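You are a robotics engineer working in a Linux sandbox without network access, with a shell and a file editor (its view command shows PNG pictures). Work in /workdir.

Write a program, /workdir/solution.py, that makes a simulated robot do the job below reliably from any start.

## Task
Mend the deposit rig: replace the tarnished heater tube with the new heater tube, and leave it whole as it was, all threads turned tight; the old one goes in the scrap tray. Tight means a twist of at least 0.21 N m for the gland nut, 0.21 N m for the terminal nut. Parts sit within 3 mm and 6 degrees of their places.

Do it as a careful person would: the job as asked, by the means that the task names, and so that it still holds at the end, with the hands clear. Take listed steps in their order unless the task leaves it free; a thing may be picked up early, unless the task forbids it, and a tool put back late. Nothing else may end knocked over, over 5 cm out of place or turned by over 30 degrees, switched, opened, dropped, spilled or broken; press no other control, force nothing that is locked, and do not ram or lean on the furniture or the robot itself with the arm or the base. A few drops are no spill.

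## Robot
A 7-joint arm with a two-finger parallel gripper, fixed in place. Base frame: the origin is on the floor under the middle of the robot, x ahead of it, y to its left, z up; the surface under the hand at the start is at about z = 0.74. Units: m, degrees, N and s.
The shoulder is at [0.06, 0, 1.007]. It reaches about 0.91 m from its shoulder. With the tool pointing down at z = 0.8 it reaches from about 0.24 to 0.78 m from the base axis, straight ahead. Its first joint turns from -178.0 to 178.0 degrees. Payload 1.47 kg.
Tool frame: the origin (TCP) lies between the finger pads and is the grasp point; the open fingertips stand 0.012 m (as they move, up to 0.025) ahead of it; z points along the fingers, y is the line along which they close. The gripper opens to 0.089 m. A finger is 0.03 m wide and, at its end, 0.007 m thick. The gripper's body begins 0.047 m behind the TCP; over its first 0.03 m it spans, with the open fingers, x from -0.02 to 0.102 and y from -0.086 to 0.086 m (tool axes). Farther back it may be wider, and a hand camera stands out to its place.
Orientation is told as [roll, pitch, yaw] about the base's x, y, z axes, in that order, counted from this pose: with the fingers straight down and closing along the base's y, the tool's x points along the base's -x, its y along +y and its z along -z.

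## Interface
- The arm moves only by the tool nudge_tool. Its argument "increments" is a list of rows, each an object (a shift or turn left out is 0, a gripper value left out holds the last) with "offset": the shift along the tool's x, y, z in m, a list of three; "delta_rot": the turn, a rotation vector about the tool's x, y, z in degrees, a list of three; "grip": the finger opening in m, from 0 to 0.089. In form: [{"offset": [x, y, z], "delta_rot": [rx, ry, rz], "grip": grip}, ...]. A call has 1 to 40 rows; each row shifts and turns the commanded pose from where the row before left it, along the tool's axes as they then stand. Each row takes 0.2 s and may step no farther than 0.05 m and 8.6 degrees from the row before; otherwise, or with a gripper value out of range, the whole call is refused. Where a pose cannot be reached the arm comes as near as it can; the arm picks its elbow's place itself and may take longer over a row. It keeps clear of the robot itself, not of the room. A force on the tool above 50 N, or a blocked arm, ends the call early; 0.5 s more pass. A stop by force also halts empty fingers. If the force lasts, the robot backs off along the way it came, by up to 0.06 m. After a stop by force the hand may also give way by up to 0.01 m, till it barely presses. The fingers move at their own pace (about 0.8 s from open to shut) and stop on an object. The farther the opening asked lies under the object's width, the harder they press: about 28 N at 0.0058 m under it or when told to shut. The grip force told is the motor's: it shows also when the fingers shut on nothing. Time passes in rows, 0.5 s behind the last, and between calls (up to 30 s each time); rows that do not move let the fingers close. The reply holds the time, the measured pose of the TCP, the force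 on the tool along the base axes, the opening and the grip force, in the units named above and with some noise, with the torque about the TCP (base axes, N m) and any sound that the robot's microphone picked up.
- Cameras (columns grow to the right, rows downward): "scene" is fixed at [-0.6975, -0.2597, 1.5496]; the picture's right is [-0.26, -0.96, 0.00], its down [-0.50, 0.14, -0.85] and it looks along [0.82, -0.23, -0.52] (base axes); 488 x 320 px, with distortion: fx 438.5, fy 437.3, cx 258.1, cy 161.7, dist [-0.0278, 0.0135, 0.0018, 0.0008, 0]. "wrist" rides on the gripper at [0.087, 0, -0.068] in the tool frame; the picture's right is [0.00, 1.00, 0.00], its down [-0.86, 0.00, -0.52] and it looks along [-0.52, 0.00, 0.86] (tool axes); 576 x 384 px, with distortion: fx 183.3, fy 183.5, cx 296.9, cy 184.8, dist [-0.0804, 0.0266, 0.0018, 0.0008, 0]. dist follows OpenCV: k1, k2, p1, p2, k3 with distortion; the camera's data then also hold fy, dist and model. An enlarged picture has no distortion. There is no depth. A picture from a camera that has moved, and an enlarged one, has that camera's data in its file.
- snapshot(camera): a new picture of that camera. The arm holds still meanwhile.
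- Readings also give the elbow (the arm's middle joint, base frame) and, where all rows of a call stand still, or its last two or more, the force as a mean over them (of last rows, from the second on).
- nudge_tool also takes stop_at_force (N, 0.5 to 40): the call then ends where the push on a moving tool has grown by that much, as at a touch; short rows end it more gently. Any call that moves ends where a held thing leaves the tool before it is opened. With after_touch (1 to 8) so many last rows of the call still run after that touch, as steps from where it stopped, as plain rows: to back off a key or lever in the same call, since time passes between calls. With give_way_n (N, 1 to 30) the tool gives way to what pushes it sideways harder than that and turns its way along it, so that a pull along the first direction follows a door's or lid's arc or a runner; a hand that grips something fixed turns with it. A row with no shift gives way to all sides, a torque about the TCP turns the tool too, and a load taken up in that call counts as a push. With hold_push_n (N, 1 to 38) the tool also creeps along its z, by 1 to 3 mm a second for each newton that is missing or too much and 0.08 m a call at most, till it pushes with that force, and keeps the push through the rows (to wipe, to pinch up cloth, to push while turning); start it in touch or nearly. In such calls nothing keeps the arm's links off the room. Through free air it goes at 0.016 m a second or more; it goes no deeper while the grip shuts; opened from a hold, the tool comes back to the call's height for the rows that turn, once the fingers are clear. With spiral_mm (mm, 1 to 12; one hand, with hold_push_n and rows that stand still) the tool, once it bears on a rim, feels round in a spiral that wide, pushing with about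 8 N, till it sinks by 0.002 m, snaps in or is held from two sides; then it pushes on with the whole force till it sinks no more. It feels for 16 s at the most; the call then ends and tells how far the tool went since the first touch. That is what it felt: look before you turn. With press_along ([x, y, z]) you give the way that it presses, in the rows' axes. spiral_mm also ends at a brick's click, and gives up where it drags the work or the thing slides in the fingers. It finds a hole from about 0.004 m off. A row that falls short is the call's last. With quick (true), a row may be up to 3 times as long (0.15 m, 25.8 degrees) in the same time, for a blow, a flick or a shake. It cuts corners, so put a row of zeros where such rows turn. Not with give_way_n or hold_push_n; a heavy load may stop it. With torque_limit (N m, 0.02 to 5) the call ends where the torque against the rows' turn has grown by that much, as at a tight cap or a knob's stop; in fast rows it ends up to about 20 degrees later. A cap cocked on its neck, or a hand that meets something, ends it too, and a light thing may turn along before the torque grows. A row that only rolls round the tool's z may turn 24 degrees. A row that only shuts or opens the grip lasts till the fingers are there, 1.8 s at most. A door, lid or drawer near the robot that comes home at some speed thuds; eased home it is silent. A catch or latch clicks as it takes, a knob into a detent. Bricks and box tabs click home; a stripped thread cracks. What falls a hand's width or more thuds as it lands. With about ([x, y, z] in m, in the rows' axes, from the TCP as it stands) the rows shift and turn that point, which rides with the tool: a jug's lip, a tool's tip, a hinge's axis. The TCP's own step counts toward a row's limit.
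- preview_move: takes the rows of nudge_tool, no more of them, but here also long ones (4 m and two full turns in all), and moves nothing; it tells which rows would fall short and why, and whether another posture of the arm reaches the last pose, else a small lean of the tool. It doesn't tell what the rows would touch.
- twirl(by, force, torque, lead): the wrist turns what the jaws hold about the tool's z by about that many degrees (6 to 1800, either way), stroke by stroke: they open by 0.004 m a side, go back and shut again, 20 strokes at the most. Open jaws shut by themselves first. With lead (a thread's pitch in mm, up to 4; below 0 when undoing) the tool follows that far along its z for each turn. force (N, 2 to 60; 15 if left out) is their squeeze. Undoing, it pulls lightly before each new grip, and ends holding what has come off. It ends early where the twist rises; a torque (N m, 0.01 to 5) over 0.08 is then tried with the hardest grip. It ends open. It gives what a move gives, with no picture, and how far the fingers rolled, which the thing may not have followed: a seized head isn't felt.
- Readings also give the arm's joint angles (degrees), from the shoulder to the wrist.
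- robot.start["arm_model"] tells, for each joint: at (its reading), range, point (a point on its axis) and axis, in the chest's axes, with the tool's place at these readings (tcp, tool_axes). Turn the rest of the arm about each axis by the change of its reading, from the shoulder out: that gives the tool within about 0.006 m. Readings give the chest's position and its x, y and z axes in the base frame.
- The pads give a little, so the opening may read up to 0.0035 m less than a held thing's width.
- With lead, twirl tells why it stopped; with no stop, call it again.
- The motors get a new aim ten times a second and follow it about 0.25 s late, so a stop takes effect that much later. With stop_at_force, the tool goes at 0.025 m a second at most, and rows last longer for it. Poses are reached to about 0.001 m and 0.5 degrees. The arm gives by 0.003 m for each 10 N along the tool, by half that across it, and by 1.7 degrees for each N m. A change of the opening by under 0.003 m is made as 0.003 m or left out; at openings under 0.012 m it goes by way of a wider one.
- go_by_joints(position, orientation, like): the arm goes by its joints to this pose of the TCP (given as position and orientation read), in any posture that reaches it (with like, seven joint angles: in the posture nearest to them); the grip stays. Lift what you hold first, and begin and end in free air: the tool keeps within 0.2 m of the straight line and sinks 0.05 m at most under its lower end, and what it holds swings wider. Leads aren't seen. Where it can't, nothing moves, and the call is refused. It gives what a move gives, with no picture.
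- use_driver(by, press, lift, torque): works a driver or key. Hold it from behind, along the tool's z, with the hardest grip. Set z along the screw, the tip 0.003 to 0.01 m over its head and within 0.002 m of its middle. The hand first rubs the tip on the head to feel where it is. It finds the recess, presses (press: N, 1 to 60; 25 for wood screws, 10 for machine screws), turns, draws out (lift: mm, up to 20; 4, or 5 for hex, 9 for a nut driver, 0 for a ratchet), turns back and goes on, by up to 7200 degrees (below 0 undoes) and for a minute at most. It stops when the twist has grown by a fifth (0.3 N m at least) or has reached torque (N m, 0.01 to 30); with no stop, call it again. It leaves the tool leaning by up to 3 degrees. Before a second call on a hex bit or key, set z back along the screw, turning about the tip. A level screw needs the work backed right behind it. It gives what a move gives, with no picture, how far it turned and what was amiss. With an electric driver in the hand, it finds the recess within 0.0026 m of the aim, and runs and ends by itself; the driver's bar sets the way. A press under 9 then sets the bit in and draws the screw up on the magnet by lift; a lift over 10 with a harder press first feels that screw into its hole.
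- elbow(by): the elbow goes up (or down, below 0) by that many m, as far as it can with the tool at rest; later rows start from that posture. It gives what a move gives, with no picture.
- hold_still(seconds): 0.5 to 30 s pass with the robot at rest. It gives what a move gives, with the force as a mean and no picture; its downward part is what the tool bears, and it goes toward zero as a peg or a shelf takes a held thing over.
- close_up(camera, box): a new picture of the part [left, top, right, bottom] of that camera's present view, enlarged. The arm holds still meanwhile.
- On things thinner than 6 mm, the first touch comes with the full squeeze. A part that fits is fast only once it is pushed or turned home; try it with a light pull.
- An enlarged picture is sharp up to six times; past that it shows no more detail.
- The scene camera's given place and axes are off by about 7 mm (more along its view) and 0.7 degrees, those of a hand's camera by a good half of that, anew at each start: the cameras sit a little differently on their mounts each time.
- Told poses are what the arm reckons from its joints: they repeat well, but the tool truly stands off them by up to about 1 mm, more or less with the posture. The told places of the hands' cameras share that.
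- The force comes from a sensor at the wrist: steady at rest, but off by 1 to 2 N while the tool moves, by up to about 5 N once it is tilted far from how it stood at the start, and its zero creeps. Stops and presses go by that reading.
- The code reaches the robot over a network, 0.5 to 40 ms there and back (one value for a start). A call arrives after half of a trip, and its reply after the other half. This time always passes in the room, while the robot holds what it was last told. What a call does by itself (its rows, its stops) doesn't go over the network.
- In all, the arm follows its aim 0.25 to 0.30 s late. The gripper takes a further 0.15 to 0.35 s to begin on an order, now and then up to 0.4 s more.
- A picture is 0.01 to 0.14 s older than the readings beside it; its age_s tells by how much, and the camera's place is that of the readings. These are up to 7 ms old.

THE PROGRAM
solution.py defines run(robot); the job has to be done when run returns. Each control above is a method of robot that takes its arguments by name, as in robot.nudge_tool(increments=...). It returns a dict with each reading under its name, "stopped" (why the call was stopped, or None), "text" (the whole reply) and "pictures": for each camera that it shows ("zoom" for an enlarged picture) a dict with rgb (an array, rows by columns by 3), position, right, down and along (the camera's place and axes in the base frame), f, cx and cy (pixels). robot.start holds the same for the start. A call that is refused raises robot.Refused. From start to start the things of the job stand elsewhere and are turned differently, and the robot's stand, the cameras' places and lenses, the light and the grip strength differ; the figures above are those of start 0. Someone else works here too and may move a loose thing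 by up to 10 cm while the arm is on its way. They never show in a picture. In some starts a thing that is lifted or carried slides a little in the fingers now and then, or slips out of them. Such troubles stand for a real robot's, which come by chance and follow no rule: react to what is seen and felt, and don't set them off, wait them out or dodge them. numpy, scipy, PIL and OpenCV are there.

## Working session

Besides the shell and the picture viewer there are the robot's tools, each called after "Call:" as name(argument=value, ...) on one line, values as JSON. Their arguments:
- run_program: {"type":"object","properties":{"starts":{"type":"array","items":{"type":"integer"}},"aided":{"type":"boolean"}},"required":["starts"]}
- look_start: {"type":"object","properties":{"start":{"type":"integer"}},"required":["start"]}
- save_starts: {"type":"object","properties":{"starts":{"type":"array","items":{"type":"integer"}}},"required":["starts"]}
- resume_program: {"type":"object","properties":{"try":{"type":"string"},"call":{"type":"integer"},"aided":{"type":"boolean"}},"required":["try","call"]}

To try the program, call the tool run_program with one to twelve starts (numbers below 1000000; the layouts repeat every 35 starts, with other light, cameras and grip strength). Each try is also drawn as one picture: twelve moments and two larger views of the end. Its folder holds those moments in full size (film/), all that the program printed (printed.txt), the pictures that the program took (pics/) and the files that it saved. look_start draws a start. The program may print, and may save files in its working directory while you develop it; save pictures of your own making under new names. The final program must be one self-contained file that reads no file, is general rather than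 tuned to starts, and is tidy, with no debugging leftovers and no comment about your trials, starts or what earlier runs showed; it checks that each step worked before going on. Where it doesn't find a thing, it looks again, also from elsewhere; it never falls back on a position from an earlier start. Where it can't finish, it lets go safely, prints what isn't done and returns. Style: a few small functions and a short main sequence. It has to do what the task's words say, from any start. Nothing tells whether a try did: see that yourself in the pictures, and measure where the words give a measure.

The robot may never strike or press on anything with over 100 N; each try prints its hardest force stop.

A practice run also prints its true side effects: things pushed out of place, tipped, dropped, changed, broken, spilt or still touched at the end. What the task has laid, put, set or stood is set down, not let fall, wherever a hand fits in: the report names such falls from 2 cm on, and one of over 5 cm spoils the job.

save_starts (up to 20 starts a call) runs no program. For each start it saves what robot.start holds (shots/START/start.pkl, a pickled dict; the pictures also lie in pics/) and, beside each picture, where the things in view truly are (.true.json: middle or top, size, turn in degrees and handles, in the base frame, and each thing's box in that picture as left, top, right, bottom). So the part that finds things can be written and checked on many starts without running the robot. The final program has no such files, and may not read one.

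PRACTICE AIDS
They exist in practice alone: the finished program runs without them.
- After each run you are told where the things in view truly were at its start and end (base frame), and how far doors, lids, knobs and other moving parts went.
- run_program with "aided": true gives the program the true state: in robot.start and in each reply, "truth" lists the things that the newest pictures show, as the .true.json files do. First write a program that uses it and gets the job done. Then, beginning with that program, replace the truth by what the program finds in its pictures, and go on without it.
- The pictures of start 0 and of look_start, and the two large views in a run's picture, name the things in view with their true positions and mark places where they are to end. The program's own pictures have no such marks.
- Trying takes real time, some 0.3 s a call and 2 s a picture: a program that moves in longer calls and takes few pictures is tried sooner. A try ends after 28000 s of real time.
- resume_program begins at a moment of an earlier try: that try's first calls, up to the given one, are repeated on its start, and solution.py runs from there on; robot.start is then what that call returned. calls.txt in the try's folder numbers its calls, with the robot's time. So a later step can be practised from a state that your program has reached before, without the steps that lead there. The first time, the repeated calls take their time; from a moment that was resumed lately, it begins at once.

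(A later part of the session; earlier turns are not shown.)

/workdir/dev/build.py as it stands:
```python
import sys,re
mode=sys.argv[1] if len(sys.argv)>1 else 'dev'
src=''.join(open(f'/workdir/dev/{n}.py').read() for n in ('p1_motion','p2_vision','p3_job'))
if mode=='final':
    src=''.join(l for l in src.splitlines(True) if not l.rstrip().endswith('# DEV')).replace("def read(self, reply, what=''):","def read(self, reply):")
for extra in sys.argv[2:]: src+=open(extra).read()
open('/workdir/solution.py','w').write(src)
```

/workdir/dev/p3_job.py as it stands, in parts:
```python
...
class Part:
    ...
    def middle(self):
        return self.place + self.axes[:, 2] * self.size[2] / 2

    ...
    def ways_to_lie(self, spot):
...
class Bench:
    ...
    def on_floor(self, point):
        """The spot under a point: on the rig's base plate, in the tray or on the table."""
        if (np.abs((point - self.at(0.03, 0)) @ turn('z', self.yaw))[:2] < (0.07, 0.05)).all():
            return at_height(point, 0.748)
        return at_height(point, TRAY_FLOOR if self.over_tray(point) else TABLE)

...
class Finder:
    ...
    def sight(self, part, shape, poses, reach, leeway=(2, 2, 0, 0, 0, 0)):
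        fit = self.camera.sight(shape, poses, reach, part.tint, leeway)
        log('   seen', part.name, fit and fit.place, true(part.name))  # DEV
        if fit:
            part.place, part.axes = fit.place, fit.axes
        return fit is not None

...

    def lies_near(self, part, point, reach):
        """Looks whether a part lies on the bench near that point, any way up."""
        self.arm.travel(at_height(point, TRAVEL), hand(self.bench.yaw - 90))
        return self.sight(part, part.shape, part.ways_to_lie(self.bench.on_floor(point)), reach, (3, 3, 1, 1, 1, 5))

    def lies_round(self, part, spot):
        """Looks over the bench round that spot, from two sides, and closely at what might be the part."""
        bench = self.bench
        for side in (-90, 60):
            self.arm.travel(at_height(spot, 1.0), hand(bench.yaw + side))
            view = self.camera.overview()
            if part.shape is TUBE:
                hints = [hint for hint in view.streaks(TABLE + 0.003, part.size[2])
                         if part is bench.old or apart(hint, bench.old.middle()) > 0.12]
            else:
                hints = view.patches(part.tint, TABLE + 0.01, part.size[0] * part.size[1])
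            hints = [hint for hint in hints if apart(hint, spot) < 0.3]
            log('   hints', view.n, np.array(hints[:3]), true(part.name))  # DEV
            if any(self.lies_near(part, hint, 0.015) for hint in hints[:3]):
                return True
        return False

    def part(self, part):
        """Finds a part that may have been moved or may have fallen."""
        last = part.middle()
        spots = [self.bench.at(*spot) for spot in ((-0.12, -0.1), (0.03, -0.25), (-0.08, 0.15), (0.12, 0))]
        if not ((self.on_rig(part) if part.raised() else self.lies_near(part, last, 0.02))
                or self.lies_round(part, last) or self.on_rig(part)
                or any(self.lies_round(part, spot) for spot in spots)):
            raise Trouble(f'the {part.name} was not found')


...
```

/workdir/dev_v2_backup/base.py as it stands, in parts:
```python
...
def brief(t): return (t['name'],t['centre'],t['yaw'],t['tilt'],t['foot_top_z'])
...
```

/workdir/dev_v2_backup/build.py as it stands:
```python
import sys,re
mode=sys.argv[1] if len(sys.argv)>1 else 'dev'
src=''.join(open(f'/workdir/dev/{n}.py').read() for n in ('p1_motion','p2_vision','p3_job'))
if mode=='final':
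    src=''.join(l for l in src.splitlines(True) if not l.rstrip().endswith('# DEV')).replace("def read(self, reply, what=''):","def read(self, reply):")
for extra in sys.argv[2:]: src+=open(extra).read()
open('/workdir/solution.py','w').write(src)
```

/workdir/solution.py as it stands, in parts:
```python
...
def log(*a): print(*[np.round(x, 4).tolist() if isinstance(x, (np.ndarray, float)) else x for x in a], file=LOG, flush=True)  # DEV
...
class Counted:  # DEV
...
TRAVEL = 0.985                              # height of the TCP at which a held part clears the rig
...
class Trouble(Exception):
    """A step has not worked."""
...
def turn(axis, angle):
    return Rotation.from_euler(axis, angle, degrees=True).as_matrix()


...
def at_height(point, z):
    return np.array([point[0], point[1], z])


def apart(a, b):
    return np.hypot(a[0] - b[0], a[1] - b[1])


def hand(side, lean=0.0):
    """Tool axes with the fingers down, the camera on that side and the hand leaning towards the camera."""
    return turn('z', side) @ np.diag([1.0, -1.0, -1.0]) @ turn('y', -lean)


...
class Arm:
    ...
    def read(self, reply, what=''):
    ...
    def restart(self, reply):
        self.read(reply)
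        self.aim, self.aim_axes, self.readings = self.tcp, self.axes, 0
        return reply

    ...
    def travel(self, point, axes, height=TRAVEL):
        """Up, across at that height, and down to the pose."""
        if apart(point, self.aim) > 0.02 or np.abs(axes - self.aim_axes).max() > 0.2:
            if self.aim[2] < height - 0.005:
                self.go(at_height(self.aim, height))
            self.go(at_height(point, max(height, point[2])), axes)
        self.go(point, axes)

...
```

```bash
cd /workdir && cp -r dev dev_v3_backup && grep -v '^   \.' runs/026_start6/log.txt | cut -c1-260; ls runs/026_start6; cat runs/026_start6/printed.txt | tail -30
```

```text
===== 0 find the rig, the tray and the new tube call 1 t 1.1
rig guess 3.3619843 [0.518, -0.41, 0.74] -46.8348
      sight 1 0.7633 0.9424 [0.5212, -0.4238, 0.9002] z [0.0, 0.0, 1.0] yaw 0.0
calibrate [-1.2227, 2.1945, 1.7599, -1.7288, 1.4424, 1.2395, 519.5506, -420.8745] [0.76, 0.76, 0.81, 0.78, 0.81, 0.8] [0.1, -0.1, -0.4, 0.0, -0.1, -0.2, -0.0, 0.1, 0.3, -0.1, -0.0, 0.1, 0.0, 0.1, 0.2, -0.1, -0.1, -0.1]
      sight 8 0.5991 0.7821 [0.5197, -0.4207, 0.89] z [0.0, 0.0, 1.0] yaw -44.9882
      sight 9 0.6823 None [0.332, -0.589, 0.74] z [0.0, 0.0, 1.0] yaw -134.7123
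tray [[0.332, -0.587, 0.751], [0.74, 0.762], -135.0, 0]
      sight 11 0.7839 0.9633 [0.6611, -0.2789, 0.74] z [0.0, 0.0, 1.0] yaw 23.5845
holder [0.6618, -0.2771, 0.77] [[0.661, -0.278, 0.762], [0.74, 0.784], -157.0, 0]
      sight 12 0.6934 None [0.6388, -0.2886, 0.744] z [0.0, 0.0, 1.0] yaw 0.0
   seen new tube [0.6388, -0.2886, 0.744] [[0.639, -0.288, 0.824], [0.744, 0.905], -157.0, 0]
===== 1 take off the terminal nut call 42 t 73.0
      sight 13 0.7723 0.9512 [0.5196, -0.4208, 0.9002] z [0.0, 0.0, 1.0] yaw -44.9882
   seen terminal nut [0.5196, -0.4208, 0.9002] [[0.52, -0.421, 0.908], [0.9, 0.917], -45.0, 0]
      hold 14 terminal nut 0.8093 was [0.3548, -0.0, 28.0013] is [-0.0678, -0.2064, 28.3298] z [0.0054, 0.0189, -0.9998] [0.2761, -0.3896, 0.7743] [[0.276, -0.39, 0.783], [0.774, 0.792], -137.0, 1]
      lowered terminal nut [0.2763, -0.3896, 0.7402]
===== 2 take off the bus bar call 62 t 292.1
      sight 15 0.7209 0.7227 [0.5201, -0.4213, 0.8908] z [0.0, 0.0, 1.0] yaw -44.992
   seen bus bar [0.5201, -0.4213, 0.8908] [[0.52, -0.421, 0.895], [0.89, 0.9], -45.0, 0]
      hold 16 bus bar 0.8297 was [0.1216, 0.0, 26.2231] is [-0.5432, -0.2336, 26.9169] z [0.0093, -0.0, -1.0] [0.1778, -0.4891, 0.7742] [[0.178, -0.489, 0.779], [0.774, 0.784], -135.0, 0]
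      lowered bus bar [0.1784, -0.4901, 0.7404]
===== 3 take off the gland nut call 81 t 320.6
      sight 17 0.7082 0.7353 [0.4806, -0.3818, 0.8545] z [0.0, 0.0, 1.0] yaw -44.9156
   seen gland nut [0.4806, -0.3818, 0.8545] [[0.481, -0.382, 0.867], [0.855, 0.88], -45.0, 0]
TROUBLE a move was stopped: stopped in row 21: the held thing left the tool
      sight 19 0.231 0.0454 [0.3941, -0.3408, 0.7543] z [-0.8625, 0.5059, -0.0056] yaw -29.1685
   seen gland nut None [[0.402, -0.31, 0.756], [0.739, 0.772], 171.0, 165]
   hints 20 [[0.6169, -0.3546, 0.75], [0.3984, -0.2996, 0.75]] [[0.402, -0.31, 0.756], [0.739, 0.772], 171.0, 165]
      sight 21 0.1768 0.0 [0.6206, -0.3348, 0.755] z [0.7754, -0.6315, 0.0047] yaw -38.748
   seen gland nut None [[0.402, -0.31, 0.756], [0.739, 0.772], 171.0, 165]
      sight 22 0.6865 0.8183 [0.3947, -0.3042, 0.7648] z [-0.015, -0.0021, -0.9999] yaw 171.3458
   seen gland nut [0.3947, -0.3042, 0.7648] [[0.402, -0.31, 0.756], [0.739, 0.772], 171.0, 165]
===== 4 take off the insulator bush call 116 t 561.8
      sight 23 0.6827 0.7391 [0.4808, -0.3819, 0.8571] z [0.0, 0.0, 1.0] yaw -45.0213
   seen insulator bush [0.4808, -0.3819, 0.8571] [[0.481, -0.382, 0.865], [0.857, 0.874], -45.0, 0]
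      hold 24 insulator bush 0.8178 was [-0.1743, 0.0, 34.7039] is [-0.9179, -0.0131, 35.1279] z [0.0015, -0.0059, -1.0] [0.3254, -0.3392, 0.775] [[0.481, -0.382, 0.865], [0.857, 0.874], -45.0, 0]
      lowered insulator bush [0.3257, -0.3391, 0.7395]
===== 5 put the tarnished tube in the scrap tray call 134 t 590.5
      sight 25 0.7945 None [0.4815, -0.383, 0.7562] z [0.0, 0.0, 1.0] yaw -45.0213
   seen tarnished tube [0.4815, -0.383, 0.7562] [[0.481, -0.382, 0.835], [0.754, 0.915], -45.0, 0]
      sight 26 0.8586 None [0.3328, -0.5885, 0.74] z [0.0, 0.0, 1.0] yaw -134.7172
tray [[0.332, -0.587, 0.751], [0.74, 0.762], -135.0, 0]
      lowered tarnished tube [0.2773, -0.6455, 0.7586]
      sight 27 0.7975 None [0.2765, -0.6508, 0.7477] z [0.7059, 0.7078, 0.0275] yaw 46.5261
   seen tarnished tube [0.2765, -0.6508, 0.7477] [[0.481, -0.382, 0.835], [0.754, 0.915], -45.0, 0]
      sight 28 0.6846 None [0.3317, -0.5891, 0.74] z [0.0, 0.0, 1.0] yaw -134.743
tray [[0.332, -0.587, 0.751], [0.74, 0.762], -135.0, 0]
===== 6 fit the new tube call 165 t 643.9
      sight 30 0.791 0.9609 [0.6613, -0.2786, 0.74] z [0.0, 0.0, 1.0] yaw 23.6226
holder [0.662, -0.2774, 0.77] [[0.661, -0.278, 0.762], [0.74, 0.784], -157.0, 0]
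      sight 31 0.6924 None [0.639, -0.2882, 0.744] z [0.0, 0.0, 1.0] yaw 0.0
   seen new tube [0.639, -0.2882, 0.744] [[0.639, -0.288, 0.824], [0.744, 0.905], -157.0, 0]
      lowered new tube [0.4811, -0.3822, 0.7665]
      sight 32 0.7506 None [0.4812, -0.3824, 0.7555] z [0.0, 0.0, 1.0] yaw -45.0213
   seen new tube [0.4812, -0.3824, 0.7555] [[0.639, -0.288, 0.824], [0.744, 0.905], -157.0, 0]
===== 7 put back the insulator bush call 192 t 684.5
      sight 33 0.7539 0.8833 [0.3252, -0.34, 0.7401] z [-0.0142, 0.0005, 0.9999] yaw -0.0076
   seen insulator bush [0.3252, -0.34, 0.7401] [[0.481, -0.382, 0.865], [0.857, 0.874], -45.0, 0]
      grip 0 side -90 lean 0 awkward 0
      hold 34 insulator bush 0.7301 was [-0.8983, -0.0, 29.5337] is [-1.8596, -0.1523, 29.8401] z [0.0063, 0.0032, -1.0] [0.4801, -0.3821, 0.9327] [[0.481, -0.382, 0.865], [0.857, 0.874], -45.0, 0]
      lowered insulator bush [0.4804, -0.3823, 0.8749]
      lowered insulator bush [0.4798, -0.3809, 0.8595]
      sight 35 0.665 0.9063 [0.4808, -0.3818, 0.8575] z [0.0, 0.0, 1.0] yaw -45.0213
   seen insulator bush [0.4808, -0.3818, 0.8575] [[0.481, -0.382, 0.865], [0.857, 0.874], -45.0, 0]
===== 8 put back the gland nut call 217 t 730.0
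      sight 36 0.6863 0.8203 [0.395, -0.3042, 0.7648] z [-0.014, 0.0004, -0.9999] yaw 171.1923
   seen gland nut [0.395, -0.3042, 0.7648] [[0.402, -0.31, 0.756], [0.739, 0.772], 171.0, 165]
      grip 107 side -90 lean 17 awkward 0
      hold 37 gland nut 0.6316 was [-5.3179, -0.0, 7.0056] is [-6.6156, -0.1543, 8.0959] z [0.3329, 0.0019, 0.943] [0.3339, -0.3307, 0.7887] [[0.326, -0.339, 0.79], [0.774, 0.805], 152.0, 91]
      lowered gland nut [0.3337, -0.3312, 0.7569]
      sight 38 0.7558 0.5001 [0.3404, -0.3318, 0.7539] z [-0.7026, -0.7116, -0.0081] yaw 45.6386
   seen gland nut [0.3404, -0.3318, 0.7539] [[0.332, -0.341, 0.754], [0.736, 0.773], -45.0, 90]
      grip 17 side -90 lean 17 awkward 0
TROUBLE a move was stopped: stopped in row 1: the held thing left the tool
      sight 40 0.5072 0.6089 [0.2976, -0.3201, 0.7552] z [0.9357, -0.3525, 0.0161] yaw -13.6643
   seen gland nut [0.2976, -0.3201, 0.7552] [[0.308, -0.32, 0.755], [0.734, 0.776], 155.0, 90]
      grip 25 side 24 lean 17 awkward 3
TROUBLE the gland nut is not in the fingers
      sight 42 0.7354 0.6126 [0.3089, -0.311, 0.755] z [-0.3588, -0.9334, -0.0085] yaw 71.9286
   seen gland nut [0.3089, -0.311, 0.755] [[0.305, -0.323, 0.755], [0.734, 0.776], 159.0, 90]
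      grip 18 side -66 lean 17 awkward 0
      hold 43 gland nut 0.8028 was [-13.5449, 0.0, 19.9667] is [-13.9107, -0.149, 20.4121] z [0.9539, -0.0003, -0.3002] [0.3249, -0.3399, 0.7745] [[0.325, -0.339, 0.787], [0.774, 0.8], 177.0, 0]
      lowered gland nut [0.3252, -0.3397, 0.7497]
      sight 44 0.7617 0.7731 [0.3243, -0.3373, 0.7397] z [-0.0046, -0.0116, 0.9999] yaw -5.9219
   seen gland nut [0.3243, -0.3373, 0.7397] [[0.325, -0.337, 0.753], [0.74, 0.765], 179.0, 0]
      grip 0 side -90 lean 0 awkward 0
      hold 45 gland nut 0.8024 was [0.3023, -0.0, 26.9966] is [-0.1443, -0.201, 26.6055] z [-0.0076, 0.0014, -1.0] [0.4792, -0.3819, 0.9345] [[0.48, -0.382, 0.947], [0.934, 0.96], -90.0, 1]
      lowered gland nut [0.4805, -0.3815, 0.8609]
      sight 46 0.6818 0.687 [0.4804, -0.3817, 0.8545] z [0.0, 0.0, 1.0] yaw -45.0213
   seen gland nut [0.4804, -0.3817, 0.8545] [[0.481, -0.382, 0.867], [0.855, 0.88], -89.0, 0]
===== 9 put back the bus bar call 315 t 995.4
      sight 47 0.8849 0.9512 [0.1773, -0.4895, 0.7397] z [-0.0035, -0.0207, 0.9998] yaw 45.3377
   seen bus bar [0.1773, -0.4895, 0.7397] [[0.177, -0.49, 0.745], [0.74, 0.75], -135.0, 0]
      grip 0 side -90 lean 0 awkward 0
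      hold 48 bus bar 0.8212 was [-0.4978, -0.0, 26.2046] is [-0.4001, -0.2311, 25.6147] z [0.0128, -0.0002, -0.9999] [0.5199, -0.4208, 0.9334] [[0.52, -0.421, 0.938], [0.932, 0.944], -45.0, 1]
      lowered bus bar [0.5191, -0.4212, 0.8907]
      sight 49 0.7208 0.702 [0.5197, -0.4213, 0.8908] z [0.0, 0.0, 1.0] yaw -44.8565
   seen bus bar [0.5197, -0.4213, 0.8908] [[0.519, -0.421, 0.895], [0.89, 0.9], -45.0, 0]
===== 10 put back the terminal nut call 338 t 1028.1
      sight 50 0.7848 0.8877 [0.2757, -0.3896, 0.7396] z [-0.0114, -0.0051, 0.9999] yaw 2.6585
   seen terminal nut [0.2757, -0.3896, 0.7396] [[0.276, -0.39, 0.748], [0.74, 0.757], -137.0, 0]
      grip 0 side -90 lean 0 awkward 0
      hold 51 terminal nut 0.7935 was [-0.9237, -0.0, 26.6588] is [-1.2509, -0.1365, 26.404] z [0.0049, 0.001, -1.0] [0.5197, -0.4202, 0.9332] [[0.52, -0.42, 0.942], [0.933, 0.95], -47.0, 1]
      lowered terminal nut [0.5195, -0.4206, 0.9077]
      sight 52 0.7696 0.952 [0.5192, -0.4206, 0.8998] z [0.0, 0.0, 1.0] yaw -45.0213
   seen terminal nut [0.5192, -0.4206, 0.8998] [[0.52, -0.421, 0.908], [0.9, 0.917], -61.0, 0]
calls.txt
film
film.png
log.txt
pics
printed.txt
shots.pkl
solution.py
state0.pkl
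state1.pkl
state10.pkl
state2.pkl
state3.pkl
state4.pkl
state5.pkl
state6.pkl
state7.pkl
state8.pkl
state9.pkl
Mishap: a move was stopped: stopped in row 21: the held thing left the tool.
Mishap: a move was stopped: stopped in row 1: the held thing left the tool.
Mishap: the gland nut is not in the fingers.
The rig is mended.
```

View /workdir/runs/026_start6/film.png

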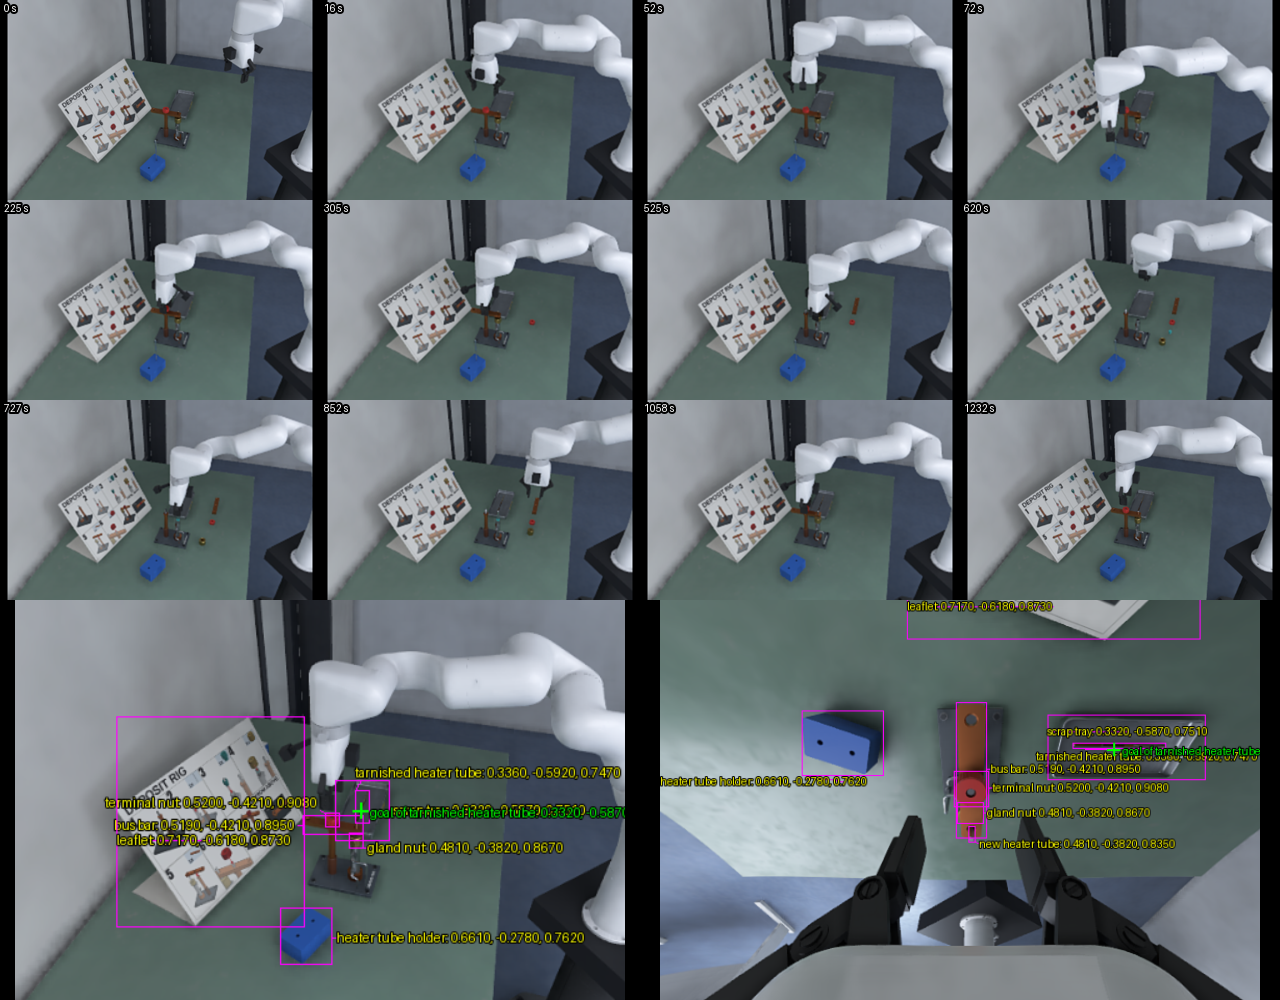

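```bash
cd /workdir && awk '/===== 8/,/===== 9/' runs/026_start6/log.txt | cut -c1-250 | sed -n 1,110p
```

```text
===== 8 put back the gland nut call 217 t 730.0
   .  t 731.0 [0.4804, -0.382, 0.9854] [-0.4, 0.2, 135.1] F [-0.3, -0.7, -0.2] T [0.1, -0.05, 0.0] w 0.0268 0.1 q7 3.0  
   .  t 734.0 [0.394, -0.3041, 0.9841] [0.0, 0.1, 45.0] F [-0.1, -0.6, 0.5] T [0.08, -0.02, 0.0] w 0.0268 0.1 q7 92.9  
   .  t 734.7 [0.395, -0.3044, 0.9849] [0.0, 0.0, 45.1] F [0.0, -0.3, -0.4] T [0.04, -0.01, 0.0] w 0.0268 0.1 q7 92.8  
   .  t 735.7 [0.395, -0.3044, 0.9849] [0.0, 0.0, 45.1] F [-0.1, -0.5, -0.4] T [0.08, -0.03, 0.0] w 0.0268 0.0 q7 92.8  
      sight 36 0.6863 0.8203 [0.395, -0.3042, 0.7648] z [-0.014, 0.0004, -0.9999] yaw 171.1923
   seen gland nut [0.395, -0.3042, 0.7648] [[0.402, -0.31, 0.756], [0.739, 0.772], 171.0, 165]
      grip 107 side -90 lean 17 awkward 0
   .  t 741.0 [0.395, -0.3044, 0.9849] [0.0, 0.0, 45.1] F [-0.2, -0.5, -0.3] T [0.07, -0.04, 0.0] w 0.0456 0.1 q7 92.8  
   .  t 742.1 [0.3902, -0.3091, 0.9854] [-0.1, -16.8, 45.1] F [-0.5, -0.4, -0.2] T [0.07, -0.06, 0.0] w 0.0456 0.0 q7 76.9  
   .  t 743.9 [0.3893, -0.3091, 0.81] [0.0, -16.9, 45.1] F [-0.3, -1.0, 0.2] T [0.15, -0.04, 0.03] w 0.0456 0.1 q7 63.9  
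   .  t 746.0 [0.3896, -0.3091, 0.7702] [0.0, -16.8, 45.0] F [0.3, -0.4, -0.3] T [0.09, 0.03, 0.04] w 0.0456 0.0 q7 60.8  
   .  t 747.4 [0.3896, -0.3088, 0.77] [0.0, -16.8, 45.0] F [0.1, -0.5, -0.1] T [0.05, 0.0, 0.03] w 0.03 28.1 q7 60.8  
   .  t 748.8 [0.3895, -0.3096, 0.7901] [0.0, -16.8, 45.0] F [-0.3, -0.5, -0.9] T [0.07, -0.03, 0.01] w 0.03 27.7 q7 62.8  
   .  t 750.6 [0.3892, -0.3086, 0.9694] [0.2, -16.8, 45.0] F [0.0, -0.7, -1.7] T [0.13, -0.02, 0.03] w 0.03 27.7 q7 76.2  
   .  t 753.7 [0.3378, -0.3276, 0.97] [0.0, 72.7, 45.1] F [0.0, -0.1, -1.7] T [-0.1, 0.02, -0.06] w 0.03 28.0 q7 139.9  
   .  t 755.2 [0.3385, -0.3268, 0.797] [-0.2, 72.6, 44.9] F [0.1, -0.1, -1.9] T [-0.14, 0.03, -0.04] w 0.03 27.6 q7 157.9  
   .  t 756.3 [0.3378, -0.3265, 0.7974] [0.1, 72.6, 45.2] F [-0.1, -0.3, -1.4] T [-0.06, -0.03, -0.06] w 0.03 27.8 q7 157.8  
      hold 37 gland nut 0.6316 was [-5.3179, -0.0, 7.0056] is [-6.6156, -0.1543, 8.0959] z [0.3329, 0.0019, 0.943] [0.3339, -0.3307, 0.7887] [[0.326, -0.339, 0.79], [0.774, 0.805], 152.0, 91]
   .  t 762.1 [0.3374, -0.3272, 0.7658] [-0.2, 70.9, 45.0] F [-0.3, -0.9, -1.7] T [-0.07, 0.0, -0.08] w 0.03 28.3 q7 160.3 STOP stopped in row 13: the force on the tool changed by as much as was asked 
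   .  t 762.1 [0.3374, -0.3272, 0.7658] [-0.2, 70.9, 45.0] F [-0.3, -0.9, -1.7] T [-0.07, 0.0, -0.08] w 0.03 28.3 q7 160.3 STOP stopped in row 13: the force on the tool changed by as much as was asked 
      lowered gland nut [0.3337, -0.3312, 0.7569]
   .  t 763.5 [0.3376, -0.3263, 0.7656] [-0.1, 70.9, 45.0] F [-0.1, -0.4, -0.7] T [-0.11, 0.03, -0.06] w 0.0424 0.0 q7 160.3  
   .  t 764.8 [0.3378, -0.3265, 0.8056] [0.0, 70.9, 45.1] F [0.2, -0.7, -0.8] T [-0.11, 0.06, -0.12] w 0.0424 0.1 q7 156.7  
   .  t 766.6 [0.3371, -0.3271, 0.9847] [0.1, 70.8, 45.2] F [-0.4, -0.3, -0.6] T [-0.11, 0.0, -0.04] w 0.0424 0.1 q7 137.4  
   .  t 768.9 [0.3254, -0.3401, 0.985] [0.2, 0.0, 45.1] F [0.2, -0.4, -0.1] T [0.06, 0.03, 0.0] w 0.0424 0.1 q7 84.4  
   .  t 769.7 [0.3251, -0.3403, 0.985] [0.2, 0.1, 45.0] F [0.3, -0.5, -0.1] T [0.06, 0.03, 0.0] w 0.0424 0.0 q7 84.4  
   .  t 770.7 [0.3251, -0.3403, 0.985] [0.2, 0.1, 45.0] F [0.1, -0.4, -0.1] T [0.05, 0.01, 0.0] w 0.0424 0.1 q7 84.4  
      sight 38 0.7558 0.5001 [0.3404, -0.3318, 0.7539] z [-0.7026, -0.7116, -0.0081] yaw 45.6386
   seen gland nut [0.3404, -0.3318, 0.7539] [[0.332, -0.341, 0.754], [0.736, 0.773], -45.0, 90]
      grip 17 side -90 lean 17 awkward 0
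   .  t 776.3 [0.325, -0.3402, 0.985] [-0.2, -0.1, 45.0] F [0.0, -0.3, 0.1] T [0.04, 0.0, 0.0] w 0.0464 0.1 q7 84.3  
   .  t 777.5 [0.3272, -0.3457, 0.9852] [-0.4, -16.8, 45.2] F [-0.1, -0.6, 0.0] T [0.1, -0.02, 0.02] w 0.0464 0.0 q7 69.0  
   .  t 779.3 [0.3274, -0.3451, 0.8104] [-0.2, -17.3, 45.2] F [0.2, -0.8, 0.4] T [0.11, 0.03, 0.05] w 0.0464 0.1 q7 54.9  
   .  t 781.4 [0.3266, -0.3458, 0.7703] [-0.2, -17.3, 45.1] F [-0.2, -0.6, 0.1] T [0.08, -0.03, 0.02] w 0.0464 0.0 q7 50.2  
   .  t 782.8 [0.3273, -0.3455, 0.7698] [-0.1, -17.3, 45.4] F [-0.3, -0.2, 0.3] T [0.07, 0.04, 0.02] w 0.0288 27.6 q7 50.1  
   .  t 784.1 [0.3271, -0.3449, 0.7906] [-0.2, -17.3, 45.4] F [0.1, -0.6, -0.2] T [0.11, 0.03, 0.03] w 0.0292 0.3 q7 52.4  
   .  t 785.0 [0.3271, -0.3459, 0.8005] [0.0, -17.1, 45.3] F [0.0, -0.8, -0.1] T [0.13, 0.0, 0.03] w 0.0 20.5 q7 53.8 STOP stopped in row 1: the held thing left the tool 
TROUBLE a move was stopped: stopped in row 1: the held thing left the tool
   .  t 786.1 [0.3271, -0.3459, 0.8004] [0.1, -17.1, 45.3] F [-0.6, -0.4, -0.5] T [0.09, -0.09, 0.01] w 0.0 20.3 q7 53.8  
   .  t 787.1 [0.327, -0.3459, 0.8004] [0.1, -17.1, 45.3] F [-0.4, -0.4, -0.2] T [0.08, -0.06, 0.01] w 0.0 20.5 q7 53.8  
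   .  t 788.3 [0.327, -0.3459, 0.8004] [0.1, -17.1, 45.3] F [-0.5, -0.7, -0.3] T [0.12, -0.07, 0.02] w 0.016 0.0 q7 53.8  
   .  t 790.1 [0.3268, -0.3456, 0.985] [0.1, -17.1, 45.3] F [0.0, -0.4, -0.1] T [0.06, -0.01, 0.01] w 0.016 0.1 q7 68.5  
   .  t 791.2 [0.3274, -0.3467, 0.9856] [0.0, -0.2, 45.1] F [0.4, -0.2, -0.7] T [0.02, 0.05, 0.0] w 0.016 0.0 q7 83.6  
   .  t 792.0 [0.3263, -0.346, 0.9839] [0.0, -0.2, 45.1] F [0.0, -0.4, 0.0] T [0.05, 0.0, 0.0] w 0.016 0.1 q7 83.5  
   .  t 793.0 [0.3273, -0.3465, 0.9847] [0.0, -0.2, 45.1] F [0.0, -0.3, -0.3] T [0.03, -0.01, 0.0] w 0.016 0.1 q7 83.5  
      sight 40 0.5072 0.6089 [0.2976, -0.3201, 0.7552] z [0.9357, -0.3525, 0.0161] yaw -13.6643
   seen gland nut [0.2976, -0.3201, 0.7552] [[0.308, -0.32, 0.755], [0.734, 0.776], 155.0, 90]
      grip 25 side 24 lean 17 awkward 3
   .  t 798.6 [0.3273, -0.3465, 0.9848] [0.0, -0.2, 45.1] F [-0.2, -0.2, -0.3] T [0.02, -0.04, 0.0] w 0.046 0.1 q7 83.5  
   .  t 802.6 [0.316, -0.3271, 0.9854] [0.2, -17.1, 159.2] F [-0.7, -0.4, 0.0] T [0.03, -0.11, -0.03] w 0.046 0.1 q7 -25.0  
   .  t 804.3 [0.315, -0.3268, 0.8098] [0.2, -17.2, 159.1] F [-0.4, -0.4, 0.0] T [0.03, -0.07, -0.03] w 0.046 0.1 q7 -24.0  
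   .  t 806.5 [0.3158, -0.327, 0.7701] [0.2, -17.1, 159.1] F [-0.5, -0.2, -0.2] T [0.0, -0.07, -0.01] w 0.046 0.1 q7 -24.1  
   .  t 807.8 [0.3158, -0.3269, 0.7702] [0.2, -17.1, 159.1] F [-0.3, -0.1, -0.1] T [-0.01, -0.08, -0.02] w 0.0252 28.1 q7 -24.1  
TROUBLE the gland nut is not in the fingers
   .  t 808.9 [0.3158, -0.3269, 0.7702] [0.2, -17.1, 159.1] F [-0.3, -0.2, -0.5] T [0.0, -0.05, -0.02] w 0.0252 28.5 q7 -24.1  
   .  t 810.0 [0.3158, -0.3269, 0.7702] [0.2, -17.1, 159.1] F [-0.2, -0.2, -0.4] T [0.03, -0.05, -0.02] w 0.0252 27.4 q7 -24.1  
   .  t 811.2 [0.3158, -0.3269, 0.7702] [0.2, -17.1, 159.1] F [-0.5, -0.4, -0.2] T [0.03, -0.06, -0.03] w 0.0408 0.1 q7 -24.1  
   .  t 813.1 [0.3159, -0.3266, 0.9855] [0.2, -17.0, 159.1] F [-0.3, -0.4, -0.3] T [0.03, -0.04, -0.03] w 0.0408 0.0 q7 -24.9  
   .  t 817.1 [0.3159, -0.3277, 0.9852] [0.2, -0.1, 44.8] F [0.0, -0.3, -0.2] T [0.04, -0.01, 0.0] w 0.0408 0.1 q7 85.1  
   .  t 817.9 [0.3155, -0.3274, 0.9852] [0.2, -0.1, 45.0] F [0.1, -0.1, -0.2] T [0.01, 0.01, 0.0] w 0.0408 0.1 q7 84.9  
   .  t 818.9 [0.3156, -0.3274, 0.9851] [0.2, -0.1, 45.0] F [0.1, -0.2, -0.2] T [0.03, 0.01, 0.0] w 0.0408 0.1 q7 84.9  
      sight 42 0.7354 0.6126 [0.3089, -0.311, 0.755] z [-0.3588, -0.9334, -0.0085] yaw 71.9286
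   seen gland nut [0.3089, -0.311, 0.755] [[0.305, -0.323, 0.755], [0.734, 0.776], 159.0, 90]
      grip 18 side -66 lean 17 awkward 0
   .  t 824.0 [0.3156, -0.3274, 0.9851] [0.2, -0.1, 45.0] F [-0.1, 0.1, -0.2] T [-0.01, -0.02, 0.0] w 0.0456 0.2 q7 84.9  
   .  t 825.8 [0.3016, -0.3296, 0.9863] [0.0, -17.0, 69.0] F [-0.4, -0.5, 0.0] T [0.07, -0.05, 0.0] w 0.0456 0.0 q7 47.1  
   .  t 827.5 [0.302, -0.3293, 0.8103] [0.1, -17.0, 68.9] F [-0.8, -0.9, -0.4] T [0.12, -0.11, -0.01] w 0.0456 0.0 q7 36.3  
   .  t 829.7 [0.3025, -0.3289, 0.7702] [0.1, -17.0, 68.9] F [-0.6, -0.4, 0.2] T [0.05, -0.09, -0.01] w 0.0456 0.0 q7 32.8  
   .  t 831.1 [0.3024, -0.3286, 0.7701] [0.1, -17.0, 68.9] F [-0.6, -0.2, 0.1] T [0.04, -0.07, -0.01] w 0.0292 27.8 q7 32.8  
   .  t 832.4 [0.3014, -0.3291, 0.7904] [0.1, -17.0, 68.9] F [-0.5, -0.6, -1.3] T [0.1, -0.06, 0.0] w 0.0292 27.2 q7 34.5  
   .  t 834.2 [0.3019, -0.3288, 0.971] [0.1, -17.0, 68.9] F [-0.2, -0.1, -1.1] T [0.0, -0.02, 0.01] w 0.0292 28.5 q7 46.5  
   .  t 837.8 [0.3368, -0.3281, 0.9702] [-0.2, 73.6, 44.7] F [-0.4, -0.8, -1.8] T [-0.09, 0.01, -0.08] w 0.0292 27.9 q7 141.0  
   .  t 839.6 [0.3365, -0.3283, 0.7943] [-0.5, 73.5, 44.6] F [0.3, -0.3, -1.2] T [-0.06, -0.01, -0.1] w 0.0292 27.6 q7 159.5  
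   .  t 840.6 [0.3358, -0.3287, 0.7937] [-0.1, 73.5, 44.9] F [-0.1, 0.0, -1.4] T [-0.08, -0.02, -0.02] w 0.0292 27.4 q7 159.5  
      hold 43 gland nut 0.8028 was [-13.5449, 0.0, 19.9667] is [-13.9107, -0.149, 20.4121] z [0.9539, -0.0003, -0.3002] [0.3249, -0.3399, 0.7745] [[0.325, -0.339, 0.787], [0.774, 0.8], 177.0, 0]
   .  t 844.9 [0.336, -0.3287, 0.769] [0.2, 73.0, 45.2] F [0.0, -0.7, -1.8] T [-0.11, 0.04, -0.09] w 0.0292 28.4 q7 161.4 STOP stopped in row 11: the force on the tool changed by as much as was asked 
      lowered gland nut [0.3252, -0.3397, 0.7497]
   .  t 846.1 [0.3361, -0.3285, 0.7688] [0.1, 72.9, 45.1] F [0.3, -0.4, -0.2] T [-0.07, 0.0, -0.1] w 0.0416 0.0 q7 161.4  
   .  t 847.2 [0.3357, -0.3285, 0.8087] [0.4, 72.8, 45.4] F [-0.6, -0.9, -1.0] T [-0.11, 0.03, -0.08] w 0.0416 0.1 q7 157.9  
   .  t 849.0 [0.3345, -0.3295, 0.9846] [0.5, 72.8, 45.5] F [0.0, 0.1, -0.5] T [-0.11, 0.01, -0.02] w 0.0416 0.1 q7 138.6  
   .  t 851.5 [0.324, -0.3407, 0.9844] [0.0, -0.7, 45.1] F [0.3, -0.2, -0.4] T [0.05, 0.05, 0.0] w 0.0416 0.0 q7 82.8  
   .  t 852.3 [0.3236, -0.3404, 0.9844] [-0.1, -0.6, 45.1] F [0.1, -0.5, -0.5] T [0.07, 0.01, 0.01] w 0.0416 0.0 q7 83.0  
   .  t 853.4 [0.3236, -0.3404, 0.9843] [-0.1, -0.6, 45.0] F [-0.2, -0.5, -0.3] T [0.07, -0.03, 0.01] w 0.0416 0.1 q7 83.0  
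      sight 44 0.7617 0.7731 [0.3243, -0.3373, 0.7397] z [-0.0046, -0.0116, 0.9999] yaw -5.9219
   seen gland nut [0.3243, -0.3373, 0.7397] [[0.325, -0.337, 0.753], [0.74, 0.765], 179.0, 0]
      grip 0 side -90 lean 0 awkward 0
   .  t 858.8 [0.3236, -0.3404, 0.9844] [-0.1, -0.6, 45.0] F [-0.2, -0.3, -0.4] T [0.04, -0.03, 0.0] w 0.0456 0.0 q7 83.0  
   .  t 860.5 [0.323, -0.3365, 0.8057] [0.1, -0.7, 45.1] F [-0.2, -0.4, -0.6] T [0.06, -0.04, 0.01] w 0.0456 0.1 q7 80.4  
   .  t 862.7 [0.3238, -0.3368, 0.7668] [0.0, -0.7, 45.1] F [-0.4, -0.4, -0.1] T [0.05, -0.06, 0.01] w 0.0456 0.0 q7 80.6  
   .  t 864.2 [0.3237, -0.3367, 0.7667] [-0.1, -0.6, 45.1] F [-0.5, -0.3, -0.2] T [0.04, -0.06, 0.0] w 0.0288 28.1 q7 80.6  
   .  t 865.6 [0.3235, -0.3371, 0.7867] [-0.1, -0.6, 45.1] F [0.1, -0.9, -0.8] T [0.11, 0.01, 0.0] w 0.0288 27.7 q7 80.8  
   .  t 867.4 [0.3229, -0.3375, 0.97] [0.2, -0.4, 45.0] F [-0.1, -0.2, -0.8] T [0.04, -0.02, 0.0] w 0.0288 27.5 q7 83.0  
   .  t 870.3 [0.4787, -0.3821, 0.9711] [-0.5, 0.3, 135.0] F [0.4, -0.5, -1.4] T [0.06, 0.05, 0.01] w 0.0288 27.4 q7 2.5  
   .  t 871.1 [0.479, -0.3823, 0.9612] [-0.5, 0.3, 134.9] F [-0.2, -0.5, -1.2] T [0.06, -0.04, 0.0] w 0.0288 27.8 q7 3.3  
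   .  t 872.1 [0.4789, -0.3822, 0.9611] [-0.5, 0.3, 134.9] F [-0.2, -0.5, -1.4] T [0.06, -0.04, 0.01] w 0.0288 27.9 q7 3.3  
      hold 45 gland nut 0.8024 was [0.3023, -0.0, 26.9966] is [-0.1443, -0.201, 26.6055] z [-0.0076, 0.0014, -1.0] [0.4792, -0.3819, 0.9345] [[0.48, -0.382, 0.947], [0.934, 0.96], -90.0, 1]
   .  t 874.3 [0.4795, -0.3821, 0.9463] [-0.3, -0.2, 134.9] F [-0.2, -0.3, -0.8] T [0.04, -0.03, 0.0] w 0.0288 27.9 q7 3.4  
   .  t 879.3 [0.4804, -0.3819, 0.8875] [-0.4, -0.2, 134.9] F [0.3, -0.2, 0.4] T [0.04, 0.0, 0.03] w 0.0288 27.8 q7 3.5 STOP stopped in row 22: the force on the tool changed by as much as was asked 
      lowered gland nut [0.4805, -0.3815, 0.8609]
   .  t 880.5 [0.4794, -0.3814, 0.8875] [-0.4, -0.2, 134.9] F [-0.1, -0.2, 0.1] T [0.02, -0.01, 0.01] w 0.0416 0.1 q7 3.4  
   .  t 881.6 [0.4793, -0.3816, 0.9274] [-0.2, -0.5, 134.9] F [0.1, -0.3, -0.8] T [0.05, 0.01, 0.0] w 0.0416 0.1 q7 3.3  
   .  t 882.8 [0.4794, -0.3817, 0.9277] [-0.2, -0.4, 134.9] F [0.0, -0.4, -0.7] T [0.05, -0.01, 0.0] w 0.0456 0.0 q7 3.3  
   .  t 883.5 [0.4798, -0.3819, 0.9335] [-0.4, -0.1, 134.9] F [-0.2, -0.2, -0.4] T [0.02, -0.03, 0.0] w 0.0456 0.1 q7 3.2  
   .  t 885.7 [0.4805, -0.3813, 0.8938] [-0.4, 0.0, 135.0] F [0.6, -0.4, -0.3] T [0.05, 0.07, 0.01] w 0.0456 0.1 q7 3.3  
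   .  t 951.5 [0.4804, -0.3818, 0.8901] [0.0, -0.2, -25.8] F [-0.2, -0.1, -0.3] T [0.0, -0.04, 0.01] w 0.0444 0.0 q7 150.6  fingers rolled: 1060.0 | strokes: 7
   .  t 987.2 [0.4809, -0.3817, 0.8891] [-0.2, -0.6, 15.7] F [-0.1, -0.2, -0.3] T [0.03, -0.02, 0.01] w 0.0448 0.1 q7 110.8 STOP the twist at the wrist rose to the torque asked for fingers rolled: 330.0 | strokes: 4
   .  t 988.4 [0.4809, -0.3817, 0.9857] [-0.2, -0.6, 15.6] F [-0.1, -0.5, -0.5] T [0.08, -0.02, 0.01] w 0.0448 0.0 q7 113.5  
   .  t 992.1 [0.4814, -0.3813, 0.9856] [0.0, 0.0, 135.3] F [0.3, -0.3, -0.3] T [0.04, 0.04, 0.01] w 0.0448 0.0 q7 -1.7  
   .  t 993.1 [0.4807, -0.3817, 0.9497] [0.0, -0.1, 135.1] F [0.1, -0.1, -0.1] T [0.01, 0.02, 0.01] w 0.0448 0.1 q7 -2.0  
```

```bash
cd /workdir/dev && cat pick.py && python pick.py 026_start6:36 026_start6:37 026_start6:38 026_start6:39 026_start6:40 026_start6:41 026_start6:42 026_start6:43 026_start6:44 3 0.8
```

```text
"""pick.py run:shot ... [cols scale] -> pics/s.png"""
import sys
from off import *
from fits import draw,sheet
items=[a for a in sys.argv[1:] if ':' in a]; rest=[a for a in sys.argv[1:] if ':' not in a]
C={}
ims=[]
for it in items:
    r,n=it.split(':')
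    if r not in C: C[r]=load(r)
    s=C[r][int(n.rstrip('r'))]
    if n.endswith('r'): s=dict(s,fits=[])
    ims.append(draw(s,r+' '))
sheet(ims,int(rest[0]) if rest else 3,float(rest[1]) if len(rest)>1 else 1)
```

View /workdir/pics/s.png

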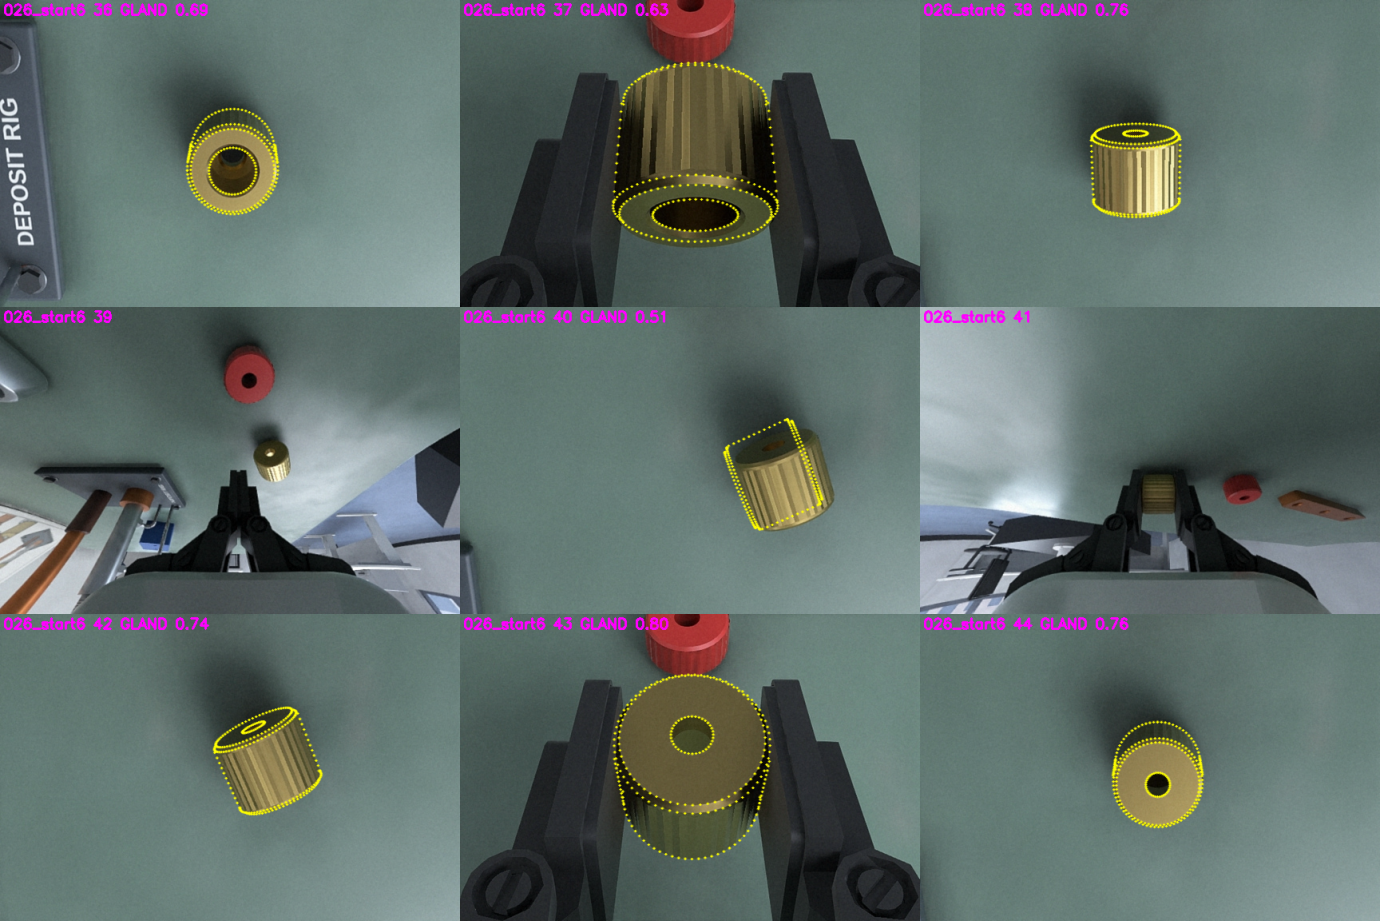

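```bash
cd /workdir/dev && python - <<'E'
import re
s=open('p3_job.py').read()
old=s[s.index("    def lies_near(self, part, point, reach):"):s.index("    def lies_round(self, part, spot):")]
new='''    def lies_near(self, part, point):
        """Looks whether a part lies on the bench near that point, any way up; twice if it is off the middle."""
        self.arm.travel(at_height(point, TRAVEL), hand(self.bench.yaw - 90))
        for _ in range(2):
            if not self.sight(part, part.shape, part.ways_to_lie(self.bench.on_floor(point)), 0.02, (3, 3, 1, 1, 1, 5)):
                return False
            if apart(part.middle(), point) < 0.012:
                break
            point = part.middle()
        return True

'''
s=s.replace(old,new).replace("self.lies_near(part, hint, 0.015)","self.lies_near(part, hint)").replace("self.lies_near(part, last, 0.02)","self.lies_near(part, last)")
open('p3_job.py','w').write(s)
E
cat > x_drop.py <<'E'


# ---- forced drops (dev harness)
import random
P_DROP = 0.7
_run, _attempt = run, attempt
ARMED = {'rows': None, 'job': None}
def _nudge(self, **kw):
    job = ARMED['job']
    rows = kw['increments']
    if job and ARMED['rows'] is not None and job.hand.part is not None and 'offset' in rows[0] and kw.get('stop_at_force') in (None, 15):
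        k = ARMED['rows']
        if k < len(rows):
            ARMED['rows'] = None
            rows = [dict(r) for r in rows[:k + 2]]
            rows[k]['grip'] = job.hand.part.size[1] + 0.010
            self.calls += 2
            self.r.nudge_tool(increments=rows)
            job.arm.restart(self.r.nudge_tool(increments=[{'grip': 0.0}]))
            u = (job.arm.tcp - job.bench.bore) @ turn('z', job.bench.yaw)
            log('DROP', job.hand.part.name, 'at uv', u[:2], 'z', job.arm.tcp[2])
            raise Trouble('forced drop')
        ARMED['rows'] = k - len(rows)
    self.calls += 1
    return self.r.nudge_tool(**kw)
Counted.nudge_tool = _nudge
def attempt(job, step):
    ARMED['job'] = job
    ARMED['rows'] = random.randint(2, 30) if random.random() < P_DROP else None
    return _attempt(job, step)
def run(robot):
    random.seed(int(sum(robot.start['joint angles']) * 1000 + robot.start['pictures']['wrist']['rgb'].sum()) + SEED)
    _run(robot)
SEED = 0
E
cat > brief.sh <<'E'
#!/bin/bash
# brief.sh RUN [start] : short story of each try
for d in /workdir/runs/$1_start${2:-*}; do echo "######## $d"; grep -E '^(=====|TROUBLE|DROP|      grip|      lowered)' $d/log.txt | sed -E 's/===== ([0-9]+) .* call ([0-9]+) t (.*)/=\1(c\2 t\3)/; s/^ +//; s/TROUBLE forced drop//; s/lowered [a-z ]+\[[^,]*,[^,]*, ([0-9.]+)\]/low \1/; s/awkward/awk/' | tr '\n' ';' | sed 's/;=/\n=/g; s/;;/;/g' | grep -E 'DROP|TROUBLE'; tail -1 $d/printed.txt; done
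E
chmod +x brief.sh; python build.py dev x_drop.py && python -c "import ast;ast.parse(open('/workdir/solution.py').read())"
```

```text
(no output)
```

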